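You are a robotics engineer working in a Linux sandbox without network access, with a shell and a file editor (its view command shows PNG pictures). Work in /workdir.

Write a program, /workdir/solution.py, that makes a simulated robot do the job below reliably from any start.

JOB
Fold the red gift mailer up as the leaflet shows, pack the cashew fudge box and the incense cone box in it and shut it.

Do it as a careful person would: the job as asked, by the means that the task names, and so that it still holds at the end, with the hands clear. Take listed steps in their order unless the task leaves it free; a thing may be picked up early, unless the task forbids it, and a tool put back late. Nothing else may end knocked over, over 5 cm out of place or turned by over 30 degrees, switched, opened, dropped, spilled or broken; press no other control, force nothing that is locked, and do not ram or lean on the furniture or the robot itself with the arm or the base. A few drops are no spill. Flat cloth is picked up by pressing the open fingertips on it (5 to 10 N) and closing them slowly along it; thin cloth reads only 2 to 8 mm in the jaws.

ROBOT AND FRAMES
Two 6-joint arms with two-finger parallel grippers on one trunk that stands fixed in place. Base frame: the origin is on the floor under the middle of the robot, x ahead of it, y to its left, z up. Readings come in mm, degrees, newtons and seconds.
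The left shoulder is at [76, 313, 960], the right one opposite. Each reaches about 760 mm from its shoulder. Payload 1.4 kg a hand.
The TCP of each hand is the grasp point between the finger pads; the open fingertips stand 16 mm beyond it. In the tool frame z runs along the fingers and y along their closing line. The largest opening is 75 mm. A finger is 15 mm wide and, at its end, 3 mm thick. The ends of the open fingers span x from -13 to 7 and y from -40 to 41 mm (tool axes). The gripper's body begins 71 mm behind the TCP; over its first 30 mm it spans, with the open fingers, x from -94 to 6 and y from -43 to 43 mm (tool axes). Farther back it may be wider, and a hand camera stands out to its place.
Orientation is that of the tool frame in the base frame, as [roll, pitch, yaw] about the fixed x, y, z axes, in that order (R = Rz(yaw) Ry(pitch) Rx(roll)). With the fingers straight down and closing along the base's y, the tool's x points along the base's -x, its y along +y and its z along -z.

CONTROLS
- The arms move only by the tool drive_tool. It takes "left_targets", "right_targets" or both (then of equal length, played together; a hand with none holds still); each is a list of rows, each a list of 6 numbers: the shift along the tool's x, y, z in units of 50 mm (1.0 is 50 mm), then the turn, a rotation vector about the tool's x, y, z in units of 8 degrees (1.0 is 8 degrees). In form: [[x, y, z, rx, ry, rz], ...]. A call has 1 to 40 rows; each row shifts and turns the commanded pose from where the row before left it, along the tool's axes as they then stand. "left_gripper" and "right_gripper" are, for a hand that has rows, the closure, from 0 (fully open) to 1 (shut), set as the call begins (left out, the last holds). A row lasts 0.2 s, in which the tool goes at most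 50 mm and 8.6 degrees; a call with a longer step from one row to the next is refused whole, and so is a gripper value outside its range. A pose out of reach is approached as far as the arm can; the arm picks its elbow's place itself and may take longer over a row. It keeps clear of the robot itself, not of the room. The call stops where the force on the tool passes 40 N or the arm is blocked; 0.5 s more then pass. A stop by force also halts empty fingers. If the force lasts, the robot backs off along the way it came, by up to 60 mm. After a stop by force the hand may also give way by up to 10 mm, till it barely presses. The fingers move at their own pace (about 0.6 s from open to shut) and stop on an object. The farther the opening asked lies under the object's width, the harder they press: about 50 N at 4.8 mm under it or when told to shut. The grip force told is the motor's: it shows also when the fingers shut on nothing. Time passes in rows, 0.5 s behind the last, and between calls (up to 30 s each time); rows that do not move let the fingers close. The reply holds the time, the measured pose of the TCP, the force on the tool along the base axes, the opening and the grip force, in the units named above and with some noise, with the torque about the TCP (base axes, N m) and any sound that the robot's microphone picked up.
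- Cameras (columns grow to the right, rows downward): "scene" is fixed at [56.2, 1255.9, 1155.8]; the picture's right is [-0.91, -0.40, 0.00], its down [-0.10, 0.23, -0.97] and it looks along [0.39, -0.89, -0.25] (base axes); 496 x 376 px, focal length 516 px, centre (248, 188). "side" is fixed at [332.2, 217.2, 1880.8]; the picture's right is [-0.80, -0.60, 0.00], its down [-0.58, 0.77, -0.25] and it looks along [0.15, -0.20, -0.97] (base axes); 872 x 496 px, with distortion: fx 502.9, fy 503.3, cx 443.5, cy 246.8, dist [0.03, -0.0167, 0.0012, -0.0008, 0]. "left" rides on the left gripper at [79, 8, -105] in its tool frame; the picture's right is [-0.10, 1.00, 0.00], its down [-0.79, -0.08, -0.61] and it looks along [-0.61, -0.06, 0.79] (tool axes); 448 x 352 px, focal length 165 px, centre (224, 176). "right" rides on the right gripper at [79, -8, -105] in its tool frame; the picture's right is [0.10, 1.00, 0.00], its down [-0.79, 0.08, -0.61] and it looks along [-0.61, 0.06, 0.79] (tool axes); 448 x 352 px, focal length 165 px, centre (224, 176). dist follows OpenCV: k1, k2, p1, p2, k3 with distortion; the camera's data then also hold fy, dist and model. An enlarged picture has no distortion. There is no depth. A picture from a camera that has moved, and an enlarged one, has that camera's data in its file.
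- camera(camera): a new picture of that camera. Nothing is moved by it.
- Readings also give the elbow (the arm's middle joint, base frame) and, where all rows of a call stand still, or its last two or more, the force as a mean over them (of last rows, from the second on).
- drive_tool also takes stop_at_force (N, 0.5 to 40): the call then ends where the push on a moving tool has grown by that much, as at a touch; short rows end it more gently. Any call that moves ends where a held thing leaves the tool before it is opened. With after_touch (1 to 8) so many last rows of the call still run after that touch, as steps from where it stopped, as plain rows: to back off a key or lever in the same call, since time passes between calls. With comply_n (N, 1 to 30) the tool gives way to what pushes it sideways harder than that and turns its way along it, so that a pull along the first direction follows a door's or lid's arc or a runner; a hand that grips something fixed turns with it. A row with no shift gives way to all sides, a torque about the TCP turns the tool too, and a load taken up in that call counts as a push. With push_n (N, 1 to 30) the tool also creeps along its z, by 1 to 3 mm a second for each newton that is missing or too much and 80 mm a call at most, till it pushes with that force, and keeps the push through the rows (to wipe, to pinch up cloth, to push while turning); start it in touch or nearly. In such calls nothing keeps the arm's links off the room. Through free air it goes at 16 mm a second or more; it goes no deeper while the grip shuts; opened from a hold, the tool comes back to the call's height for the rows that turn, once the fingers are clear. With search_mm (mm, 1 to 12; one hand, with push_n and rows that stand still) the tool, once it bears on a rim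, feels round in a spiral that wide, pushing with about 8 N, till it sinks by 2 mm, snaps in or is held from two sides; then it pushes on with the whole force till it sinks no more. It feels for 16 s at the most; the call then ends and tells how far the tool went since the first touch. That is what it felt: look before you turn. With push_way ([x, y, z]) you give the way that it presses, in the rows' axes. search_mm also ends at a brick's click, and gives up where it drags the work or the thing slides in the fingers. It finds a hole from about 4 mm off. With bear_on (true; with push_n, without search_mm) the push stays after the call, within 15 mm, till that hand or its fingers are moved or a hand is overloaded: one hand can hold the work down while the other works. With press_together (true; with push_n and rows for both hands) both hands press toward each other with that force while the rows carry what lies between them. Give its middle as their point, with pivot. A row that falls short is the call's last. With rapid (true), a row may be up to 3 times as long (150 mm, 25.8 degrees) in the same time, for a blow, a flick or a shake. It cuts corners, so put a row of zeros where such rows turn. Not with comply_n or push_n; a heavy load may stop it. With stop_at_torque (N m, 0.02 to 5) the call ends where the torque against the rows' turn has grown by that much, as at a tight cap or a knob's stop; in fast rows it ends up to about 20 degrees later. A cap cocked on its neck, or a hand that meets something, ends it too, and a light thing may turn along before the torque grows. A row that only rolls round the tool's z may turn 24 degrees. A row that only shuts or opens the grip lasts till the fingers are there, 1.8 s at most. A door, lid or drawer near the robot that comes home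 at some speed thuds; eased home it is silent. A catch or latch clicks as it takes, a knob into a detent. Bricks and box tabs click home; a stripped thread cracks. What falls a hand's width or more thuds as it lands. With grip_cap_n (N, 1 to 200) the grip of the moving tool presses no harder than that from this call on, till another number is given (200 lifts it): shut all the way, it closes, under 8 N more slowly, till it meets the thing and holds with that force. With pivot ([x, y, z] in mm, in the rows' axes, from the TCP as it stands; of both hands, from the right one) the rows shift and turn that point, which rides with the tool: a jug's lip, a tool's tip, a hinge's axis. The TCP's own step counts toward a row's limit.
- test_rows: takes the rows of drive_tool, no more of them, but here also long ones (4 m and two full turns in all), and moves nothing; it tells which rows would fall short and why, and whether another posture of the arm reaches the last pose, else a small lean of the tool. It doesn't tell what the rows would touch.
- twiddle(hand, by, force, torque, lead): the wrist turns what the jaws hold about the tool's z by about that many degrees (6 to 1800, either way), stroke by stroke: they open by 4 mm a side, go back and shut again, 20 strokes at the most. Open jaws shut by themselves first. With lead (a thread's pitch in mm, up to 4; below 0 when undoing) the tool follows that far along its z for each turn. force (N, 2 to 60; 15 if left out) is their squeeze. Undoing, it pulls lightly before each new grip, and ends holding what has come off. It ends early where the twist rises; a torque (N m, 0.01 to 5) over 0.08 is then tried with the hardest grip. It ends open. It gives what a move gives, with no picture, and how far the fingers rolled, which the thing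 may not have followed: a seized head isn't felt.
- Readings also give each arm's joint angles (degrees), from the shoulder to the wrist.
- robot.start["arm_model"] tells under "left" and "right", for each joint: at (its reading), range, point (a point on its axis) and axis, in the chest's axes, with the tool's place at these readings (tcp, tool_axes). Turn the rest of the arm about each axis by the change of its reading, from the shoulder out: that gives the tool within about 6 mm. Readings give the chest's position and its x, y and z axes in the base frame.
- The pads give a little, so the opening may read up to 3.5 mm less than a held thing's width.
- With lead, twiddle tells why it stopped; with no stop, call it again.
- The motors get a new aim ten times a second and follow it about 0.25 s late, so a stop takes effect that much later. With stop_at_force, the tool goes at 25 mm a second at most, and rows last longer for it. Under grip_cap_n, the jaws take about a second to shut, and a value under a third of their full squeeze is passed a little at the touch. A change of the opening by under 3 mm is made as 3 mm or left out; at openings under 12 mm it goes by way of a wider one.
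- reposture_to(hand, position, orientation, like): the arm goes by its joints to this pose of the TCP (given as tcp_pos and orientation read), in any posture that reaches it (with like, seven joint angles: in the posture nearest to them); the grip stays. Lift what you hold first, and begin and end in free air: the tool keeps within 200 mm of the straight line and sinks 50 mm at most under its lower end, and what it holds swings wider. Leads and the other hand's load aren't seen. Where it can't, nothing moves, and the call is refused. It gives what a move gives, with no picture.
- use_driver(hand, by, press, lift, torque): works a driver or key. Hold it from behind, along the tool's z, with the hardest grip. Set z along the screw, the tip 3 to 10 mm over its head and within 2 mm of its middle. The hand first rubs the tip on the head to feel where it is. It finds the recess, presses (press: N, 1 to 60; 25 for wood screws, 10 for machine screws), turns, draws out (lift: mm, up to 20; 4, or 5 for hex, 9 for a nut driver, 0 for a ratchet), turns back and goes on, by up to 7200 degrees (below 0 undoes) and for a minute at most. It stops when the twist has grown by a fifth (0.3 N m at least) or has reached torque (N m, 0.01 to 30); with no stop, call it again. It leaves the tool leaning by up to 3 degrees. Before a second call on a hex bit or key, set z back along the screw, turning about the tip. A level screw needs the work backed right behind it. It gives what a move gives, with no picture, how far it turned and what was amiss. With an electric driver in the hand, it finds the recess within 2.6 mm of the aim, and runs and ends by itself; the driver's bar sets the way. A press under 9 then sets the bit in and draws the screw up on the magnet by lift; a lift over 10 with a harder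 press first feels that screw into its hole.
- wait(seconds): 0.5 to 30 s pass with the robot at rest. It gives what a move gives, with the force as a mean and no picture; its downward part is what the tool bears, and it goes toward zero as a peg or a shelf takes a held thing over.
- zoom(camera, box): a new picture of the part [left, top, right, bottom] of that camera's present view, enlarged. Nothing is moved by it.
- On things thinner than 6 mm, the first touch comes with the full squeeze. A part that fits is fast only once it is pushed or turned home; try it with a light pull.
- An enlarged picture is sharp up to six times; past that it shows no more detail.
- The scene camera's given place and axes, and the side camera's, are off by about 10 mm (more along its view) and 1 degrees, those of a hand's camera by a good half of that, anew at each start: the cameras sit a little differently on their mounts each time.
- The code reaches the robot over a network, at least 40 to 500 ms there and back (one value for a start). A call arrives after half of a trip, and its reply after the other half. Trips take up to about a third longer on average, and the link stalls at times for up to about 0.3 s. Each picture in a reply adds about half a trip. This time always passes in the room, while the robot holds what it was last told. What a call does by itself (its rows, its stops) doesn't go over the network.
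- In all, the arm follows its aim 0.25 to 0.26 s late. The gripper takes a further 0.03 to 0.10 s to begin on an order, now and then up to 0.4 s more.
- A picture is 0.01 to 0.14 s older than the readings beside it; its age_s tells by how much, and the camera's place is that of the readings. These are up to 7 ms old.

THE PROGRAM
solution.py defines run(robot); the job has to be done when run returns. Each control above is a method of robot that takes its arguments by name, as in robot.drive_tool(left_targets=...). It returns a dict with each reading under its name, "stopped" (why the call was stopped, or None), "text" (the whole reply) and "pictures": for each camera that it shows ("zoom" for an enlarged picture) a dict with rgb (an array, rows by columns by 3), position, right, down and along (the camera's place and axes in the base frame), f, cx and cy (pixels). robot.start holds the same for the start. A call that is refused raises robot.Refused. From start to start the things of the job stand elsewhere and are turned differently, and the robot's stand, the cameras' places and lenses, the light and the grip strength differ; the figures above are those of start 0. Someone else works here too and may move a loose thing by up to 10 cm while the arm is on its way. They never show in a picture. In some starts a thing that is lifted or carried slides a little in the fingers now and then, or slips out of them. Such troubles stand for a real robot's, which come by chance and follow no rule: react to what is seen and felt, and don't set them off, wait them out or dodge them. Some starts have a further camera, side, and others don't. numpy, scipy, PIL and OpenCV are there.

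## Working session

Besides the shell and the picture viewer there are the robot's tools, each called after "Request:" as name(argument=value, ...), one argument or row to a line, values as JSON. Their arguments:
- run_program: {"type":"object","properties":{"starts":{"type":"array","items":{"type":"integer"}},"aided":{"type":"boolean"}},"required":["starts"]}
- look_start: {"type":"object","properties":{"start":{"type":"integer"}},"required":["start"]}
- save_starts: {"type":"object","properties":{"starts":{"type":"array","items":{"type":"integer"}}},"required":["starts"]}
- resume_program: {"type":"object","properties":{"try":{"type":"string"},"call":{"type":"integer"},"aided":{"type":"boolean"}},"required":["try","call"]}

Start 0 reads:
clock: 0.0
left_tcp_pos: [313.4, 541.7, 952.4]
left_orientation: [179.0, 0.4, -179.2]
left_wrist_force: [0.2, -0.8, -0.2]
left_ft_torque: [0.0, 0.01, -0.02]
left_gripper_width: 74.9
left_gripper_force: 0.0
left_joint angles: [-39.0, 24.1, 0.0, 81.5, 73.5, 90.5, -38.1]
left_elbow: [159.0, 379.9, 1201.0]
right_tcp_pos: [337.7, -507.5, 953.4]
right_orientation: [-179.2, 0.5, 179.3]
right_wrist_force: [-0.4, -0.2, -0.4]
right_ft_torque: [-0.01, 0.01, -0.01]
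right_gripper_width: 74.9
right_gripper_force: 0.1
right_joint angles: [-32.7, 24.1, 0.0, 81.2, 73.9, 90.4, -32.0]
right_elbow: [167.0, -369.2, 1201.0]
chest position: [-0.2, -0.0, 959.9]
chest axes: [[1.0, -0.0002, 0.0], [0.0002, 1.0, 0.0], [0.0, 0.0, 1.0]]
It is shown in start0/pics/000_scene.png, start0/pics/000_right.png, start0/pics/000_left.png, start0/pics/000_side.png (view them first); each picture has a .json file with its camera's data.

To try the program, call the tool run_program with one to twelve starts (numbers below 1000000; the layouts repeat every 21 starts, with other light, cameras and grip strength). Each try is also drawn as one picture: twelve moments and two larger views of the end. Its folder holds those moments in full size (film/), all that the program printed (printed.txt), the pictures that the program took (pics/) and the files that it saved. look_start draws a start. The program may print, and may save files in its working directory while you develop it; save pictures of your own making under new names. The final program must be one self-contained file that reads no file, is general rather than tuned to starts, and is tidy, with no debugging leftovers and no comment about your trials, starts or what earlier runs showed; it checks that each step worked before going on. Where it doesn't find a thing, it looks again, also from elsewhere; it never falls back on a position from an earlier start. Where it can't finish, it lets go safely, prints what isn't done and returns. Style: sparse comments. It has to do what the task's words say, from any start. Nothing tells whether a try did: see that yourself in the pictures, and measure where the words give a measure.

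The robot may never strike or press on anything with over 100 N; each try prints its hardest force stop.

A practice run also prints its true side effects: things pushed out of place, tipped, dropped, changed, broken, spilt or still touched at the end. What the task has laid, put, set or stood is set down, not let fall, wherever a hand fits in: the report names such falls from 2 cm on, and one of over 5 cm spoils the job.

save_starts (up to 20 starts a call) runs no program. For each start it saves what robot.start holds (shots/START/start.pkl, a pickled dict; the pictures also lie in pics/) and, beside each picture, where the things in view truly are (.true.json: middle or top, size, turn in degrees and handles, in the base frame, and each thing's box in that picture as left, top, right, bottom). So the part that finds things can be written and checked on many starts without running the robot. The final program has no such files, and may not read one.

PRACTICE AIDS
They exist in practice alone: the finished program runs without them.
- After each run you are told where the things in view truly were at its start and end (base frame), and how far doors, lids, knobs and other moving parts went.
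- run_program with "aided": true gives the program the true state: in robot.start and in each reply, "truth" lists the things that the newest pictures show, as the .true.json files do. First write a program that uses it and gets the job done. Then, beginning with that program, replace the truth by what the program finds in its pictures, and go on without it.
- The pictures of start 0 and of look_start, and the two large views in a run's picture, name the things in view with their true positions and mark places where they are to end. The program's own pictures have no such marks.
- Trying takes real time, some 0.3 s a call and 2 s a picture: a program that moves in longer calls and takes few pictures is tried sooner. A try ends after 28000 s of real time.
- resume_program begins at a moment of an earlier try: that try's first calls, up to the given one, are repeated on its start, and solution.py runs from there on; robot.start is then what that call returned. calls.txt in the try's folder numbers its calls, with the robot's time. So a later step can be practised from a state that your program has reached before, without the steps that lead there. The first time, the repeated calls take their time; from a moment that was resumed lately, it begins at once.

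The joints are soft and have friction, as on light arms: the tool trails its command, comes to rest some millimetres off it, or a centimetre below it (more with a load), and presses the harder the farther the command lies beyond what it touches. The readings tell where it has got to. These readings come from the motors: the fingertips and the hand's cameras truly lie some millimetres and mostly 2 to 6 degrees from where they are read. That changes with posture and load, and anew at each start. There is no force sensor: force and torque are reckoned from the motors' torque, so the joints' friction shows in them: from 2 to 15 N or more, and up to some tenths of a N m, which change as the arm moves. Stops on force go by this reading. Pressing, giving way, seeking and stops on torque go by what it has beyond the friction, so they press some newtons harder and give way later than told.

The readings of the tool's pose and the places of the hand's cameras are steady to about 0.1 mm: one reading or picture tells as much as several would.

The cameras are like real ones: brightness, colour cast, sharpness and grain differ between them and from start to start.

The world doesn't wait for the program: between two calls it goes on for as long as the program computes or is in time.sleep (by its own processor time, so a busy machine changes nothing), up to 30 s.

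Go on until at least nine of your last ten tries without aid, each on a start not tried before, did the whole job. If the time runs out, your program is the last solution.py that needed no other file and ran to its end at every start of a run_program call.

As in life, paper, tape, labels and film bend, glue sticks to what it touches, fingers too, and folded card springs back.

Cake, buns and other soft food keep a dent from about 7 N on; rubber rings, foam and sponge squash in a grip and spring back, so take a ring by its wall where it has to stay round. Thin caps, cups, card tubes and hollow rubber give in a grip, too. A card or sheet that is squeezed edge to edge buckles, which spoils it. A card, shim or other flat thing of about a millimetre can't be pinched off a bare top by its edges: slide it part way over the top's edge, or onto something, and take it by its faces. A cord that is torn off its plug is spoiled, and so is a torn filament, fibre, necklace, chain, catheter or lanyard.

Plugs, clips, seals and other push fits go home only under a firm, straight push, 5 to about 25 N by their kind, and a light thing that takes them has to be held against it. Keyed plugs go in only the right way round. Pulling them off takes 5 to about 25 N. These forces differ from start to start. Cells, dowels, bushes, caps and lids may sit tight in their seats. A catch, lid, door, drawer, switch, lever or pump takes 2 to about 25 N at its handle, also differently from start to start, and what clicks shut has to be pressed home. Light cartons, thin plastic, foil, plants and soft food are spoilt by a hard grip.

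```bash
cd /workdir; ls -laR . | head -50; for f in start0/pics/*.json; do echo $f; cat $f; echo; done; nproc; free -g; python3 -c "import cv2, scipy, numpy; print(cv2.__version__, scipy.__version__, numpy.__version__)"
```

```text
.:
total 16
drwxr-xr-x  4 agent agent 4096 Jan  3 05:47 .
drwxr-xr-x 22 root  root  4096 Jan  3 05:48 ..
drwxr-xr-x  2 agent agent 4096 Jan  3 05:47 pics
drwxr-xr-x  3 agent agent 4096 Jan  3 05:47 start0

./pics:
total 8
drwxr-xr-x 2 agent agent 4096 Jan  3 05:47 .
drwxr-xr-x 4 agent agent 4096 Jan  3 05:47 ..

./start0:
total 12
drwxr-xr-x 3 agent agent 4096 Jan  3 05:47 .
drwxr-xr-x 4 agent agent 4096 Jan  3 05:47 ..
drwxr-xr-x 2 agent agent 4096 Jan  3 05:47 pics

./start0/pics:
total 1316
drwxr-xr-x 2 agent agent   4096 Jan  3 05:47 .
drwxr-xr-x 3 agent agent   4096 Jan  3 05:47 ..
-rw-r--r-- 1 agent agent    197 Jan  1  1970 000_left.json
-rw-r--r-- 1 agent agent 248168 Jan  1  1970 000_left.png
-rw-r--r-- 1 agent agent    198 Jan  1  1970 000_right.json
-rw-r--r-- 1 agent agent 207466 Jan  1  1970 000_right.png
-rw-r--r-- 1 agent agent    197 Jan  1  1970 000_scene.json
-rw-r--r-- 1 agent agent 281058 Jan  1  1970 000_scene.png
-rw-r--r-- 1 agent agent    274 Jan  1  1970 000_side.json
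-rw-r--r-- 1 agent agent 581378 Jan  1  1970 000_side.png
start0/pics/000_left.json
{"position": [234.6, 546.8, 1057.6], "right": [0.0836, 0.9964, 0.0179], "down": [0.7844, -0.0769, 0.6156], "along": [0.6147, -0.0375, -0.7879], "f": 164.7, "cx": 224.0, "cy": 176.0, "age_s": 0.035}
start0/pics/000_right.json
{"position": [258.7, -512.3, 1058.6], "right": [-0.0845, 0.9963, -0.0136], "down": [0.7836, 0.0749, 0.6167], "along": [0.6155, 0.0414, -0.7871], "f": 164.7, "cx": 224.0, "cy": 176.0, "age_s": 0.033}
start0/pics/000_scene.json
{"position": [56.2, 1255.9, 1155.8], "right": [-0.9148, -0.4039, 0.0], "down": [-0.1004, 0.2275, -0.9686], "along": [0.3912, -0.8861, -0.2487], "f": 516.5, "cx": 248.0, "cy": 188.0, "age_s": 0.115}
start0/pics/000_side.json
{"position": [332.2, 217.2, 1880.8], "right": [-0.7995, -0.6007, 0.0], "down": [-0.5823, 0.7749, -0.2458], "along": [0.1477, -0.1965, -0.9693], "f": 502.9, "cx": 443.5, "cy": 246.8, "fy": 503.3, "dist": [0.03, -0.0167, 0.0012, -0.0008, 0], "model": "radial", "age_s": 0.069}
2
               total        used        free      shared  buff/cache   available
Mem:               3           0           3           0           0           3
Swap:              0           0           0
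4.12.0 1.16.1 2.3.5
```

View /workdir/start0/pics/000_scene.png

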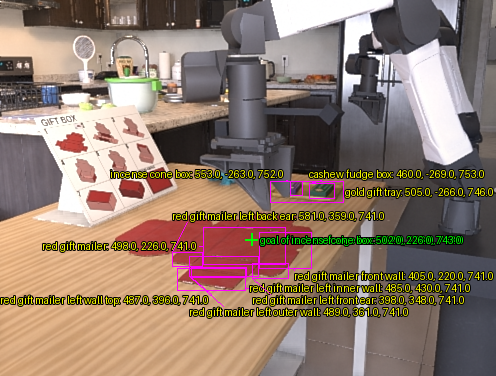

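View /workdir/start0/pics/000_side.png

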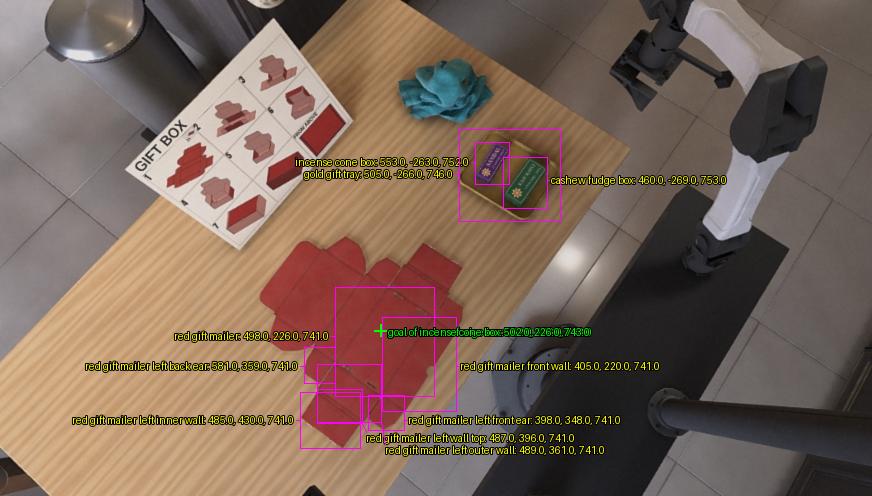

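View /workdir/start0/pics/000_left.png

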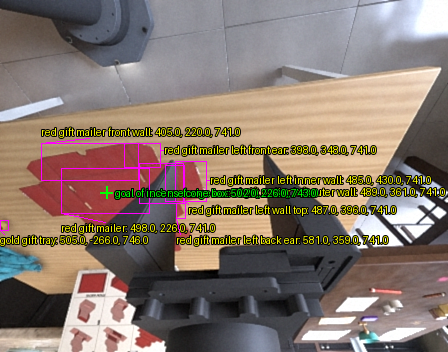

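View /workdir/start0/pics/000_right.png

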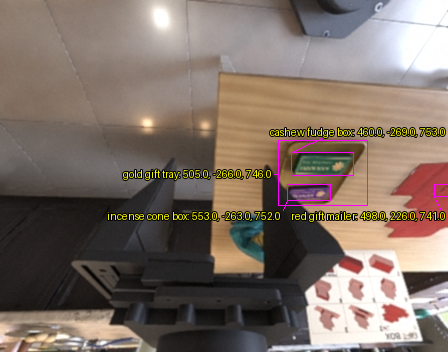

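Request:
save_starts(
  starts=[0,1,2,3,4,5,6,7,8,9,10,11,12,13,14,15,16,17,18,19],
)

```text
shots/0: start.pkl, pics/000_scene.true.json, pics/000_right.true.json, pics/000_left.true.json, pics/000_side.true.json
shots/1: start.pkl, pics/000_scene.true.json, pics/000_right.true.json, pics/000_left.true.json, pics/000_side.true.json
shots/2: start.pkl, pics/000_scene.true.json, pics/000_right.true.json, pics/000_left.true.json, pics/000_side.true.json
shots/3: start.pkl, pics/000_scene.true.json, pics/000_right.true.json, pics/000_left.true.json, pics/000_side.true.json
shots/4: start.pkl, pics/000_scene.true.json, pics/000_right.true.json, pics/000_left.true.json, pics/000_side.true.json
shots/5: start.pkl, pics/000_scene.true.json, pics/000_right.true.json, pics/000_left.true.json, pics/000_side.true.json
shots/6: start.pkl, pics/000_scene.true.json, pics/000_right.true.json, pics/000_left.true.json, pics/000_side.true.json
shots/7: start.pkl, pics/000_scene.true.json, pics/000_right.true.json, pics/000_left.true.json, pics/000_side.true.json
shots/8: start.pkl, pics/000_scene.true.json, pics/000_right.true.json, pics/000_left.true.json, pics/000_side.true.json
shots/9: start.pkl, pics/000_scene.true.json, pics/000_right.true.json, pics/000_left.true.json, pics/000_side.true.json
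shots/10: start.pkl, pics/000_scene.true.json, pics/000_right.true.json, pics/000_left.true.json, pics/000_side.true.json
shots/11: start.pkl, pics/000_scene.true.json, pics/000_right.true.json, pics/000_left.true.json, pics/000_side.true.json
shots/12: start.pkl, pics/000_scene.true.json, pics/000_right.true.json, pics/000_left.true.json, pics/000_side.true.json
shots/13: start.pkl, pics/000_scene.true.json, pics/000_right.true.json, pics/000_left.true.json, pics/000_side.true.json
shots/14: start.pkl, pics/000_scene.true.json, pics/000_right.true.json, pics/000_left.true.json, pics/000_side.true.json
shots/15: start.pkl, pics/000_scene.true.json, pics/000_right.true.json, pics/000_left.true.json, pics/000_side.true.json
shots/16: start.pkl, pics/000_scene.true.json, pics/000_right.true.json, pics/000_left.true.json, pics/000_side.true.json
shots/17: start.pkl, pics/000_scene.true.json, pics/000_right.true.json, pics/000_left.true.json, pics/000_side.true.json
shots/18: start.pkl, pics/000_scene.true.json, pics/000_right.true.json, pics/000_left.true.json, pics/000_side.true.json
shots/19: start.pkl, pics/000_scene.true.json, pics/000_right.true.json, pics/000_left.true.json, pics/000_side.true.json
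```

```bash
cd /workdir; ls -R shots | head -40; cat shots/0/pics/*side*.true.json
```

```text
shots:
0
1
10
11
12
13
14
15
16
17
18
19
2
3
4
5
6
7
8
9

shots/0:
pics
start.pkl

shots/0/pics:
000_left.json
000_left.png
000_left.true.json
000_right.json
000_right.png
000_right.true.json
000_scene.json
000_scene.png
000_scene.true.json
000_side.json
000_side.png
000_side.true.json

{"time_s": 0.0, "things": [{"name": "red gift mailer", "centre": [498.0, 226.0, 741.0], "size": [206.0, 123.0, 3.0], "yaw": -86.0, "tilt": 0, "foot_top_z": [740.0, 743.0], "box": [335, 287, 434, 396]}, {"name": "cashew fudge box", "centre": [460.0, -269.0, 753.0], "size": [115.0, 52.0, 18.0], "yaw": -88.0, "tilt": 0, "foot_top_z": [744.0, 762.0], "box": [503, 157, 547, 208]}, {"name": "red gift mailer inside", "top": [502.0, 226.0, 743.0], "size": [162.0, 96.0], "yaw": -86.0}, {"name": "incense cone box", "centre": [553.0, -263.0, 752.0], "size": [100.0, 40.0, 17.0], "yaw": -83.0, "tilt": 0, "foot_top_z": [744.0, 761.0], "box": [475, 142, 509, 184]}, {"name": "red gift mailer left inner wall", "centre": [485.0, 430.0, 741.0], "handles": [[484.0, 453.0, 741.0]], "moves": "turns", "axis": [1.0, 0.06, 0.0], "pivot": [487.0, 399.0, 741.0], "now": 0.0, "shut_open": [90.0, 0.0], "box": [300, 392, 360, 448]}, {"name": "red gift mailer left front ear", "centre": [398.0, 348.0, 741.0], "handles": [[401.0, 370.0, 741.0]], "moves": "turns", "axis": [1.0, 0.06, 0.0], "pivot": [398.0, 320.0, 741.0], "now": -0.0, "shut_open": [90.0, 0.0], "box": [368, 395, 404, 430]}, {"name": "red gift mailer left wall top", "centre": [487.0, 396.0, 741.0], "moves": "turns", "axis": [1.0, 0.06, 0.0], "pivot": [487.0, 392.0, 741.0], "now": 0.0, "shut_open": [90.0, 0.0], "box": [317, 389, 362, 423]}, {"name": "red gift mailer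 left outer wall", "centre": [489.0, 361.0, 741.0], "moves": "turns", "axis": [1.0, 0.06, 0.0], "pivot": [491.0, 329.0, 741.0], "now": 0.0, "shut_open": [90.0, 0.0], "box": [317, 364, 381, 422]}, {"name": "gold gift tray", "centre": [505.0, -266.0, 746.0], "size": [170.0, 200.0, 13.0], "yaw": -86.0, "tilt": 0, "foot_top_z": [740.0, 753.0], "box": [459, 129, 560, 221]}, {"name": "red gift mailer left back ear", "centre": [581.0, 359.0, 741.0], "handles": [[576.0, 380.0, 741.0]], "moves": "turns", "axis": [1.0, 0.06, 0.0], "pivot": [585.0, 331.0, 741.0], "now": 0.0, "shut_open": [90.0, 0.0], "box": [304, 347, 335, 383]}, {"name": "red gift mailer front wall", "centre": [405.0, 220.0, 741.0], "moves": "turns", "axis": [-0.06, 1.0, 0.0], "pivot": [436.0, 222.0, 741.0], "now": 0.0, "shut_open": [90.0, 0.0], "box": [382, 317, 456, 411]}]}
```

```bash
cd /workdir; cat > /tmp/a.py <<'E'
import json,glob,pickle
for s in range(20):
    T={}
    for f in glob.glob(f'shots/{s}/pics/*.true.json'):
        for t in json.load(open(f))['things']:
            T[t['name']]=t
    print('==',s, len(T))
    for n,t in T.items():
        if s==0 or 'moves' not in t: print('  ',{k:v for k,v in t.items() if k!='box'})
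d=pickle.load(open('shots/0/start.pkl','rb'))
for k,v in d.items():
    if k!='pictures': print(k,v)
E
python3 /tmp/a.py
```

```text
== 0 11
   {'name': 'red gift mailer', 'centre': [498.0, 226.0, 741.0], 'size': [206.0, 123.0, 3.0], 'yaw': -86.0, 'tilt': 0, 'foot_top_z': [740.0, 743.0]}
   {'name': 'cashew fudge box', 'centre': [460.0, -269.0, 753.0], 'size': [115.0, 52.0, 18.0], 'yaw': -88.0, 'tilt': 0, 'foot_top_z': [744.0, 762.0]}
   {'name': 'red gift mailer inside', 'top': [502.0, 226.0, 743.0], 'size': [162.0, 96.0], 'yaw': -86.0}
   {'name': 'incense cone box', 'centre': [553.0, -263.0, 752.0], 'size': [100.0, 40.0, 17.0], 'yaw': -83.0, 'tilt': 0, 'foot_top_z': [744.0, 761.0]}
   {'name': 'red gift mailer left inner wall', 'centre': [485.0, 430.0, 741.0], 'handles': [[484.0, 453.0, 741.0]], 'moves': 'turns', 'axis': [1.0, 0.06, 0.0], 'pivot': [487.0, 399.0, 741.0], 'now': 0.0, 'shut_open': [90.0, 0.0]}
   {'name': 'red gift mailer left front ear', 'centre': [398.0, 348.0, 741.0], 'handles': [[401.0, 370.0, 741.0]], 'moves': 'turns', 'axis': [1.0, 0.06, 0.0], 'pivot': [398.0, 320.0, 741.0], 'now': -0.0, 'shut_open': [90.0, 0.0]}
   {'name': 'red gift mailer left wall top', 'centre': [487.0, 396.0, 741.0], 'moves': 'turns', 'axis': [1.0, 0.06, 0.0], 'pivot': [487.0, 392.0, 741.0], 'now': 0.0, 'shut_open': [90.0, 0.0]}
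   {'name': 'red gift mailer left outer wall', 'centre': [489.0, 361.0, 741.0], 'moves': 'turns', 'axis': [1.0, 0.06, 0.0], 'pivot': [491.0, 329.0, 741.0], 'now': 0.0, 'shut_open': [90.0, 0.0]}
   {'name': 'gold gift tray', 'centre': [505.0, -266.0, 746.0], 'size': [170.0, 200.0, 13.0], 'yaw': -86.0, 'tilt': 0, 'foot_top_z': [740.0, 753.0]}
   {'name': 'red gift mailer left back ear', 'centre': [581.0, 359.0, 741.0], 'handles': [[576.0, 380.0, 741.0]], 'moves': 'turns', 'axis': [1.0, 0.06, 0.0], 'pivot': [585.0, 331.0, 741.0], 'now': 0.0, 'shut_open': [90.0, 0.0]}
   {'name': 'red gift mailer front wall', 'centre': [405.0, 220.0, 741.0], 'moves': 'turns', 'axis': [-0.06, 1.0, 0.0], 'pivot': [436.0, 222.0, 741.0], 'now': 0.0, 'shut_open': [90.0, 0.0]}
== 1 11
   {'name': 'red gift mailer', 'centre': [571.0, 233.0, 741.0], 'size': [206.0, 123.0, 3.0], 'yaw': 50.0, 'tilt': 0, 'foot_top_z': [740.0, 743.0]}
   {'name': 'cashew fudge box', 'centre': [582.0, -180.0, 753.0], 'size': [115.0, 52.0, 18.0], 'yaw': -15.0, 'tilt': 0, 'foot_top_z': [744.0, 762.0]}
   {'name': 'red gift mailer inside', 'top': [568.0, 235.0, 743.0], 'size': [162.0, 96.0], 'yaw': 50.0}
   {'name': 'incense cone box', 'centre': [602.0, -90.0, 752.0], 'size': [100.0, 40.0, 17.0], 'yaw': -10.0, 'tilt': 0, 'foot_top_z': [744.0, 761.0]}
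== 2 15
   {'name': 'red gift mailer', 'centre': [480.0, 270.0, 741.0], 'size': [206.0, 123.0, 3.0], 'yaw': 43.0, 'tilt': 0, 'foot_top_z': [740.0, 743.0]}
   {'name': 'cashew fudge box', 'centre': [402.0, -98.0, 753.0], 'size': [115.0, 52.0, 18.0], 'yaw': -134.0, 'tilt': 0, 'foot_top_z': [744.0, 762.0]}
   {'name': 'red gift mailer inside', 'top': [477.0, 273.0, 743.0], 'size': [162.0, 96.0], 'yaw': 43.0}
   {'name': 'incense cone box', 'centre': [471.0, -160.0, 752.0], 'size': [100.0, 40.0, 17.0], 'yaw': -129.0, 'tilt': 0, 'foot_top_z': [744.0, 761.0]}
   {'name': 'gold gift tray', 'centre': [435.0, -128.0, 746.0], 'size': [170.0, 200.0, 13.0], 'yaw': -132.0, 'tilt': 0, 'foot_top_z': [740.0, 753.0]}
   {'name': 'teal t-shirt', 'centre': [711.0, -252.0, 772.0], 'corners': [[828.0, -205.0, 748.0], [755.0, -153.0, 742.0], [611.0, -323.0, 744.0], [660.0, -353.0, 744.0]], 'top_z': 851.0, 'own_corners': [[715.0, -331.0, 741.0], [707.0, -259.0, 741.0], [809.0, -203.0, 741.0], [634.0, -307.0, 741.0]], 'lies_open': 0.2, 'neck': [733.0, -168.0, 745.0]}
== 3 16
   {'name': 'red gift mailer', 'centre': [487.0, 167.0, 741.0], 'size': [206.0, 123.0, 3.0], 'yaw': -61.0, 'tilt': 0, 'foot_top_z': [740.0, 743.0]}
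   {'name': 'cashew fudge box', 'centre': [421.0, -309.0, 753.0], 'size': [115.0, 52.0, 18.0], 'yaw': -107.0, 'tilt': 0, 'foot_top_z': [744.0, 762.0]}
   {'name': 'red gift mailer inside', 'top': [490.0, 169.0, 743.0], 'size': [162.0, 96.0], 'yaw': -61.0}
   {'name': 'incense cone box', 'centre': [510.0, -334.0, 752.0], 'size': [100.0, 40.0, 17.0], 'yaw': -102.0, 'tilt': 0, 'foot_top_z': [744.0, 761.0]}
   {'name': 'gold gift tray', 'centre': [464.0, -321.0, 746.0], 'size': [170.0, 200.0, 13.0], 'yaw': -105.0, 'tilt': 0, 'foot_top_z': [740.0, 753.0]}
== 4 16
   {'name': 'red gift mailer', 'centre': [405.0, 277.0, 741.0], 'size': [206.0, 123.0, 3.0], 'yaw': -39.0, 'tilt': 0, 'foot_top_z': [740.0, 743.0]}
   {'name': 'cashew fudge box', 'centre': [380.0, -206.0, 753.0], 'size': [115.0, 52.0, 18.0], 'yaw': 1.0, 'tilt': 0, 'foot_top_z': [744.0, 762.0]}
   {'name': 'red gift mailer inside', 'top': [407.0, 280.0, 743.0], 'size': [162.0, 96.0], 'yaw': -39.0}
   {'name': 'incense cone box', 'centre': [376.0, -113.0, 752.0], 'size': [100.0, 40.0, 17.0], 'yaw': 6.0, 'tilt': 0, 'foot_top_z': [744.0, 761.0]}
   {'name': 'gold gift tray', 'centre': [378.0, -161.0, 746.0], 'size': [170.0, 200.0, 13.0], 'yaw': 3.0, 'tilt': 0, 'foot_top_z': [740.0, 753.0]}
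== 5 11
   {'name': 'red gift mailer', 'centre': [469.0, 141.0, 741.0], 'size': [206.0, 123.0, 3.0], 'yaw': -56.0, 'tilt': 0, 'foot_top_z': [740.0, 743.0]}
   {'name': 'cashew fudge box', 'centre': [452.0, -223.0, 753.0], 'size': [115.0, 52.0, 18.0], 'yaw': -21.0, 'tilt': 0, 'foot_top_z': [744.0, 762.0]}
   {'name': 'red gift mailer inside', 'top': [473.0, 143.0, 743.0], 'size': [162.0, 96.0], 'yaw': -56.0}
   {'name': 'incense cone box', 'centre': [483.0, -135.0, 752.0], 'size': [100.0, 40.0, 17.0], 'yaw': -16.0, 'tilt': 0, 'foot_top_z': [744.0, 761.0]}
   {'name': 'gold gift tray', 'centre': [467.0, -180.0, 746.0], 'size': [170.0, 200.0, 13.0], 'yaw': -19.0, 'tilt': 0, 'foot_top_z': [740.0, 753.0]}
== 6 16
   {'name': 'red gift mailer', 'centre': [387.0, 230.0, 741.0], 'size': [206.0, 123.0, 3.0], 'yaw': -92.0, 'tilt': 0, 'foot_top_z': [740.0, 743.0]}
   {'name': 'cashew fudge box', 'centre': [463.0, -158.0, 753.0], 'size': [115.0, 52.0, 18.0], 'yaw': 135.0, 'tilt': 0, 'foot_top_z': [744.0, 762.0]}
   {'name': 'red gift mailer inside', 'top': [391.0, 230.0, 743.0], 'size': [162.0, 96.0], 'yaw': -92.0}
   {'name': 'incense cone box', 'centre': [400.0, -227.0, 752.0], 'size': [100.0, 40.0, 17.0], 'yaw': 140.0, 'tilt': 0, 'foot_top_z': [744.0, 761.0]}
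== 7 16
   {'name': 'red gift mailer', 'centre': [498.0, 224.0, 741.0], 'size': [206.0, 123.0, 3.0], 'yaw': -60.0, 'tilt': 0, 'foot_top_z': [740.0, 743.0]}
   {'name': 'cashew fudge box', 'centre': [391.0, -28.0, 753.0], 'size': [115.0, 52.0, 18.0], 'yaw': 169.0, 'tilt': 0, 'foot_top_z': [744.0, 762.0]}
   {'name': 'red gift mailer inside', 'top': [502.0, 226.0, 743.0], 'size': [162.0, 96.0], 'yaw': -60.0}
   {'name': 'incense cone box', 'centre': [376.0, -120.0, 752.0], 'size': [100.0, 40.0, 17.0], 'yaw': 174.0, 'tilt': 0, 'foot_top_z': [744.0, 761.0]}
== 8 16
   {'name': 'red gift mailer', 'centre': [449.0, 131.0, 741.0], 'size': [206.0, 123.0, 3.0], 'yaw': -61.0, 'tilt': 0, 'foot_top_z': [740.0, 743.0]}
   {'name': 'cashew fudge box', 'centre': [326.0, -264.0, 753.0], 'size': [115.0, 52.0, 18.0], 'yaw': -93.0, 'tilt': 0, 'foot_top_z': [744.0, 762.0]}
   {'name': 'red gift mailer inside', 'top': [452.0, 133.0, 743.0], 'size': [162.0, 96.0], 'yaw': -61.0}
   {'name': 'incense cone box', 'centre': [419.0, -266.0, 752.0], 'size': [100.0, 40.0, 17.0], 'yaw': -88.0, 'tilt': 0, 'foot_top_z': [744.0, 761.0]}
   {'name': 'gold gift tray', 'centre': [371.0, -265.0, 746.0], 'size': [170.0, 200.0, 13.0], 'yaw': -91.0, 'tilt': 0, 'foot_top_z': [740.0, 753.0]}
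== 9 16
   {'name': 'red gift mailer', 'centre': [415.0, 355.0, 741.0], 'size': [206.0, 123.0, 3.0], 'yaw': -148.0, 'tilt': 0, 'foot_top_z': [740.0, 743.0]}
   {'name': 'cashew fudge box', 'centre': [334.0, -117.0, 753.0], 'size': [115.0, 52.0, 18.0], 'yaw': -99.0, 'tilt': 0, 'foot_top_z': [744.0, 762.0]}
   {'name': 'red gift mailer inside', 'top': [417.0, 351.0, 743.0], 'size': [162.0, 96.0], 'yaw': -148.0}
   {'name': 'incense cone box', 'centre': [427.0, -128.0, 752.0], 'size': [100.0, 40.0, 17.0], 'yaw': -94.0, 'tilt': 0, 'foot_top_z': [744.0, 761.0]}
== 10 16
   {'name': 'red gift mailer', 'centre': [501.0, 197.0, 741.0], 'size': [206.0, 123.0, 3.0], 'yaw': -133.0, 'tilt': 0, 'foot_top_z': [740.0, 743.0]}
   {'name': 'cashew fudge box', 'centre': [454.0, -196.0, 753.0], 'size': [115.0, 52.0, 18.0], 'yaw': 78.0, 'tilt': 0, 'foot_top_z': [744.0, 762.0]}
   {'name': 'red gift mailer inside', 'top': [504.0, 194.0, 743.0], 'size': [162.0, 96.0], 'yaw': -133.0}
   {'name': 'incense cone box', 'centre': [362.0, -180.0, 752.0], 'size': [100.0, 40.0, 17.0], 'yaw': 83.0, 'tilt': 0, 'foot_top_z': [744.0, 761.0]}
   {'name': 'gold gift tray', 'centre': [410.0, -188.0, 746.0], 'size': [170.0, 200.0, 13.0], 'yaw': 80.0, 'tilt': 0, 'foot_top_z': [740.0, 753.0]}
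== 11 16
   {'name': 'red gift mailer', 'centre': [390.0, 39.0, 741.0], 'size': [206.0, 123.0, 3.0], 'yaw': -13.0, 'tilt': 0, 'foot_top_z': [740.0, 743.0]}
   {'name': 'cashew fudge box', 'centre': [333.0, -386.0, 753.0], 'size': [115.0, 52.0, 18.0], 'yaw': -77.0, 'tilt': 0, 'foot_top_z': [744.0, 762.0]}
   {'name': 'red gift mailer inside', 'top': [391.0, 43.0, 743.0], 'size': [162.0, 96.0], 'yaw': -13.0}
   {'name': 'incense cone box', 'centre': [423.0, -362.0, 752.0], 'size': [100.0, 40.0, 17.0], 'yaw': -72.0, 'tilt': 0, 'foot_top_z': [744.0, 761.0]}
   {'name': 'gold gift tray', 'centre': [377.0, -374.0, 746.0], 'size': [170.0, 200.0, 13.0], 'yaw': -75.0, 'tilt': 0, 'foot_top_z': [740.0, 753.0]}
== 12 16
   {'name': 'red gift mailer', 'centre': [490.0, 243.0, 741.0], 'size': [206.0, 123.0, 3.0], 'yaw': -59.0, 'tilt': 0, 'foot_top_z': [740.0, 743.0]}
   {'name': 'cashew fudge box', 'centre': [441.0, -264.0, 753.0], 'size': [115.0, 52.0, 18.0], 'yaw': 52.0, 'tilt': 0, 'foot_top_z': [744.0, 762.0]}
   {'name': 'red gift mailer inside', 'top': [494.0, 245.0, 743.0], 'size': [162.0, 96.0], 'yaw': -59.0}
   {'name': 'incense cone box', 'centre': [365.0, -209.0, 752.0], 'size': [100.0, 40.0, 17.0], 'yaw': 57.0, 'tilt': 0, 'foot_top_z': [744.0, 761.0]}
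   {'name': 'gold gift tray', 'centre': [404.0, -237.0, 746.0], 'size': [170.0, 200.0, 13.0], 'yaw': 54.0, 'tilt': 0, 'foot_top_z': [740.0, 753.0]}
== 13 16
   {'name': 'red gift mailer', 'centre': [362.0, 336.0, 741.0], 'size': [206.0, 123.0, 3.0], 'yaw': -56.0, 'tilt': 0, 'foot_top_z': [740.0, 743.0]}
   {'name': 'cashew fudge box', 'centre': [458.0, -155.0, 753.0], 'size': [115.0, 52.0, 18.0], 'yaw': 61.0, 'tilt': 0, 'foot_top_z': [744.0, 762.0]}
   {'name': 'red gift mailer inside', 'top': [366.0, 338.0, 743.0], 'size': [162.0, 96.0], 'yaw': -56.0}
   {'name': 'incense cone box', 'centre': [376.0, -112.0, 752.0], 'size': [100.0, 40.0, 17.0], 'yaw': 66.0, 'tilt': 0, 'foot_top_z': [744.0, 761.0]}
== 14 16
   {'name': 'red gift mailer', 'centre': [395.0, 202.0, 741.0], 'size': [206.0, 123.0, 3.0], 'yaw': 0.0, 'tilt': 0, 'foot_top_z': [740.0, 743.0]}
   {'name': 'cashew fudge box', 'centre': [389.0, -85.0, 753.0], 'size': [115.0, 52.0, 18.0], 'yaw': 72.0, 'tilt': 0, 'foot_top_z': [744.0, 762.0]}
   {'name': 'red gift mailer inside', 'top': [395.0, 206.0, 743.0], 'size': [162.0, 96.0], 'yaw': 0.0}
   {'name': 'incense cone box', 'centre': [300.0, -59.0, 752.0], 'size': [100.0, 40.0, 17.0], 'yaw': 77.0, 'tilt': 0, 'foot_top_z': [744.0, 761.0]}
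   {'name': 'gold gift tray', 'centre': [346.0, -72.0, 746.0], 'size': [170.0, 200.0, 13.0], 'yaw': 74.0, 'tilt': 0, 'foot_top_z': [740.0, 753.0]}
== 15 11
   {'name': 'red gift mailer', 'centre': [409.0, 59.0, 741.0], 'size': [206.0, 123.0, 3.0], 'yaw': -99.0, 'tilt': 0, 'foot_top_z': [740.0, 743.0]}
   {'name': 'cashew fudge box', 'centre': [378.0, -343.0, 753.0], 'size': [115.0, 52.0, 18.0], 'yaw': -124.0, 'tilt': 0, 'foot_top_z': [744.0, 762.0]}
   {'name': 'red gift mailer inside', 'top': [413.0, 58.0, 743.0], 'size': [162.0, 96.0], 'yaw': -99.0}
   {'name': 'incense cone box', 'centre': [456.0, -393.0, 752.0], 'size': [100.0, 40.0, 17.0], 'yaw': -119.0, 'tilt': 0, 'foot_top_z': [744.0, 761.0]}
   {'name': 'gold gift tray', 'centre': [416.0, -367.0, 746.0], 'size': [170.0, 200.0, 13.0], 'yaw': -122.0, 'tilt': 0, 'foot_top_z': [740.0, 753.0]}
== 16 16
   {'name': 'red gift mailer', 'centre': [459.0, 224.0, 741.0], 'size': [206.0, 123.0, 3.0], 'yaw': -81.0, 'tilt': 0, 'foot_top_z': [740.0, 743.0]}
   {'name': 'cashew fudge box', 'centre': [342.0, -142.0, 753.0], 'size': [115.0, 52.0, 18.0], 'yaw': -123.0, 'tilt': 0, 'foot_top_z': [744.0, 762.0]}
   {'name': 'red gift mailer inside', 'top': [463.0, 225.0, 743.0], 'size': [162.0, 96.0], 'yaw': -81.0}
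   {'name': 'incense cone box', 'centre': [421.0, -190.0, 752.0], 'size': [100.0, 40.0, 17.0], 'yaw': -118.0, 'tilt': 0, 'foot_top_z': [744.0, 761.0]}
== 17 16
   {'name': 'red gift mailer', 'centre': [481.0, 208.0, 741.0], 'size': [206.0, 123.0, 3.0], 'yaw': 26.0, 'tilt': 0, 'foot_top_z': [740.0, 743.0]}
   {'name': 'cashew fudge box', 'centre': [409.0, -124.0, 753.0], 'size': [115.0, 52.0, 18.0], 'yaw': -176.0, 'tilt': 0, 'foot_top_z': [744.0, 762.0]}
   {'name': 'red gift mailer inside', 'top': [480.0, 212.0, 743.0], 'size': [162.0, 96.0], 'yaw': 26.0}
   {'name': 'incense cone box', 'centre': [418.0, -217.0, 752.0], 'size': [100.0, 40.0, 17.0], 'yaw': -171.0, 'tilt': 0, 'foot_top_z': [744.0, 761.0]}
== 18 16
   {'name': 'red gift mailer', 'centre': [437.0, 127.0, 741.0], 'size': [206.0, 123.0, 3.0], 'yaw': -124.0, 'tilt': 0, 'foot_top_z': [740.0, 743.0]}
   {'name': 'cashew fudge box', 'centre': [348.0, -270.0, 753.0], 'size': [115.0, 52.0, 18.0], 'yaw': -88.0, 'tilt': 0, 'foot_top_z': [744.0, 762.0]}
   {'name': 'red gift mailer inside', 'top': [441.0, 124.0, 743.0], 'size': [162.0, 96.0], 'yaw': -124.0}
   {'name': 'incense cone box', 'centre': [440.0, -263.0, 752.0], 'size': [100.0, 40.0, 17.0], 'yaw': -83.0, 'tilt': 0, 'foot_top_z': [744.0, 761.0]}
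   {'name': 'gold gift tray', 'centre': [392.0, -267.0, 746.0], 'size': [170.0, 200.0, 13.0], 'yaw': -86.0, 'tilt': 0, 'foot_top_z': [740.0, 753.0]}
== 19 16
   {'name': 'red gift mailer', 'centre': [457.0, 232.0, 741.0], 'size': [206.0, 123.0, 3.0], 'yaw': -95.0, 'tilt': 0, 'foot_top_z': [740.0, 743.0]}
   {'name': 'cashew fudge box', 'centre': [426.0, -187.0, 753.0], 'size': [115.0, 52.0, 18.0], 'yaw': 12.0, 'tilt': 0, 'foot_top_z': [744.0, 762.0]}
   {'name': 'red gift mailer inside', 'top': [461.0, 232.0, 743.0], 'size': [162.0, 96.0], 'yaw': -95.0}
   {'name': 'incense cone box', 'centre': [404.0, -97.0, 752.0], 'size': [100.0, 40.0, 17.0], 'yaw': 17.0, 'tilt': 0, 'foot_top_z': [744.0, 761.0]}
stopped None
text clock: 0.0
left_tcp_pos: [313.4, 541.7, 952.4]
left_orientation: [179.0, 0.4, -179.2]
left_wrist_force: [0.2, -0.8, -0.2]
left_ft_torque: [0.0, 0.01, -0.02]
left_gripper_width: 74.9
left_gripper_force: 0.0
left_joint angles: [-39.0, 24.1, 0.0, 81.5, 73.5, 90.5, -38.1]
left_elbow: [159.0, 379.9, 1201.0]
right_tcp_pos: [337.7, -507.5, 953.4]
right_orientation: [-179.2, 0.5, 179.3]
right_wrist_force: [-0.4, -0.2, -0.4]
right_ft_torque: [-0.01, 0.01, -0.01]
right_gripper_width: 74.9
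right_gripper_force: 0.1
right_joint angles: [-32.7, 24.1, 0.0, 81.2, 73.9, 90.4, -32.0]
right_elbow: [167.0, -369.2, 1201.0]
chest position: [-0.2, -0.0, 959.9]
chest axes: [[1.0, -0.0002, 0.0], [0.0002, 1.0, 0.0], [0.0, 0.0, 1.0]]
clock 0.0
left_tcp_pos [313.4, 541.7, 952.4]
left_orientation [179.0, 0.4, -179.2]
left_wrist_force [0.2, -0.8, -0.2]
left_ft_torque [0.0, 0.01, -0.02]
left_gripper_width 74.9
left_gripper_force 0.0
left_joint angles [-39.0, 24.1, 0.0, 81.5, 73.5, 90.5, -38.1]
left_elbow [159.0, 379.9, 1201.0]
right_tcp_pos [337.7, -507.5, 953.4]
right_orientation [-179.2, 0.5, 179.3]
right_wrist_force [-0.4, -0.2, -0.4]
right_ft_torque [-0.01, 0.01, -0.01]
right_gripper_width 74.9
right_gripper_force 0.1
right_joint angles [-32.7, 24.1, 0.0, 81.2, 73.9, 90.4, -32.0]
right_elbow [167.0, -369.2, 1201.0]
chest position [-0.2, -0.0, 959.9]
chest axes [[1.0, -0.0002, 0.0], [0.0002, 1.0, 0.0], [0.0, 0.0, 1.0]]
arm_model {'left': {'at': [-38.96, 24.05, 0.0, 81.53, 73.47, 90.5, -38.14], 'range': [[-148.0, 173.0], [-88.0, 118.0], [0.0, 0.0], [2.0, 175.0], [-88.0, 88.0], [2.0, 178.0], [-118.0, 118.0]], 'point': [[60.0, 300.0, -40.9], [75.6, 312.6, 0.0], [75.6, 312.6, 0.0], [159.2, 380.2, 241.1], [355.3, 538.7, 233.0], [386.9, 564.3, 159.7], [356.5, 540.1, 123.8]], 'axis': [[0.0, 0.0, -1.0], [-0.6288, 0.7776, 0.0], [0.0, 0.0, 0.0], [-0.6288, 0.7776, 0.0], [-0.6288, 0.7776, 0.0], [0.7775, 0.6287, 0.0164], [-0.0072, -0.0171, 0.9998]], 'slides': [False, False, False, False, False, False, False], 'tcp': [313.4, 541.7, -7.6], 'tool_axes': [[-0.9999, -0.0143, -0.0075], [-0.0144, 0.9998, 0.017], [0.0072, 0.0171, -0.9998]]}, 'right': {'at': [-32.71, 24.1, 0.0, 81.23, 73.85, 90.4, -32.0], 'range': [[-148.0, 173.0], [-88.0, 118.0], [0.0, 0.0], [2.0, 175.0], [-88.0, 88.0], [2.0,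 178.0], [-118.0, 118.0]], 'point': [[60.0, -300.0, -40.9], [76.8, -310.8, 0.0], [76.8, -310.8, 0.0], [167.5, -369.0, 241.0], [379.7, -505.3, 234.1], [413.8, -527.2, 160.7], [380.9, -506.4, 124.8]], 'axis': [[0.0, 0.0, 1.0], [0.5404, 0.8414, 0.0], [0.0, 0.0, 0.0], [0.5404, 0.8414, 0.0], [0.5404, 0.8414, 0.0], [-0.8413, 0.5404, -0.0144], [0.0083, -0.0136, -0.9999]], 'slides': [False, False, False, False, False, False, False], 'tcp': [338.0, -507.6, -6.5], 'tool_axes': [[-0.9999, 0.0123, -0.0085], [0.0124, 0.9998, -0.0135], [0.0083, -0.0136, -0.9999]]}}
```

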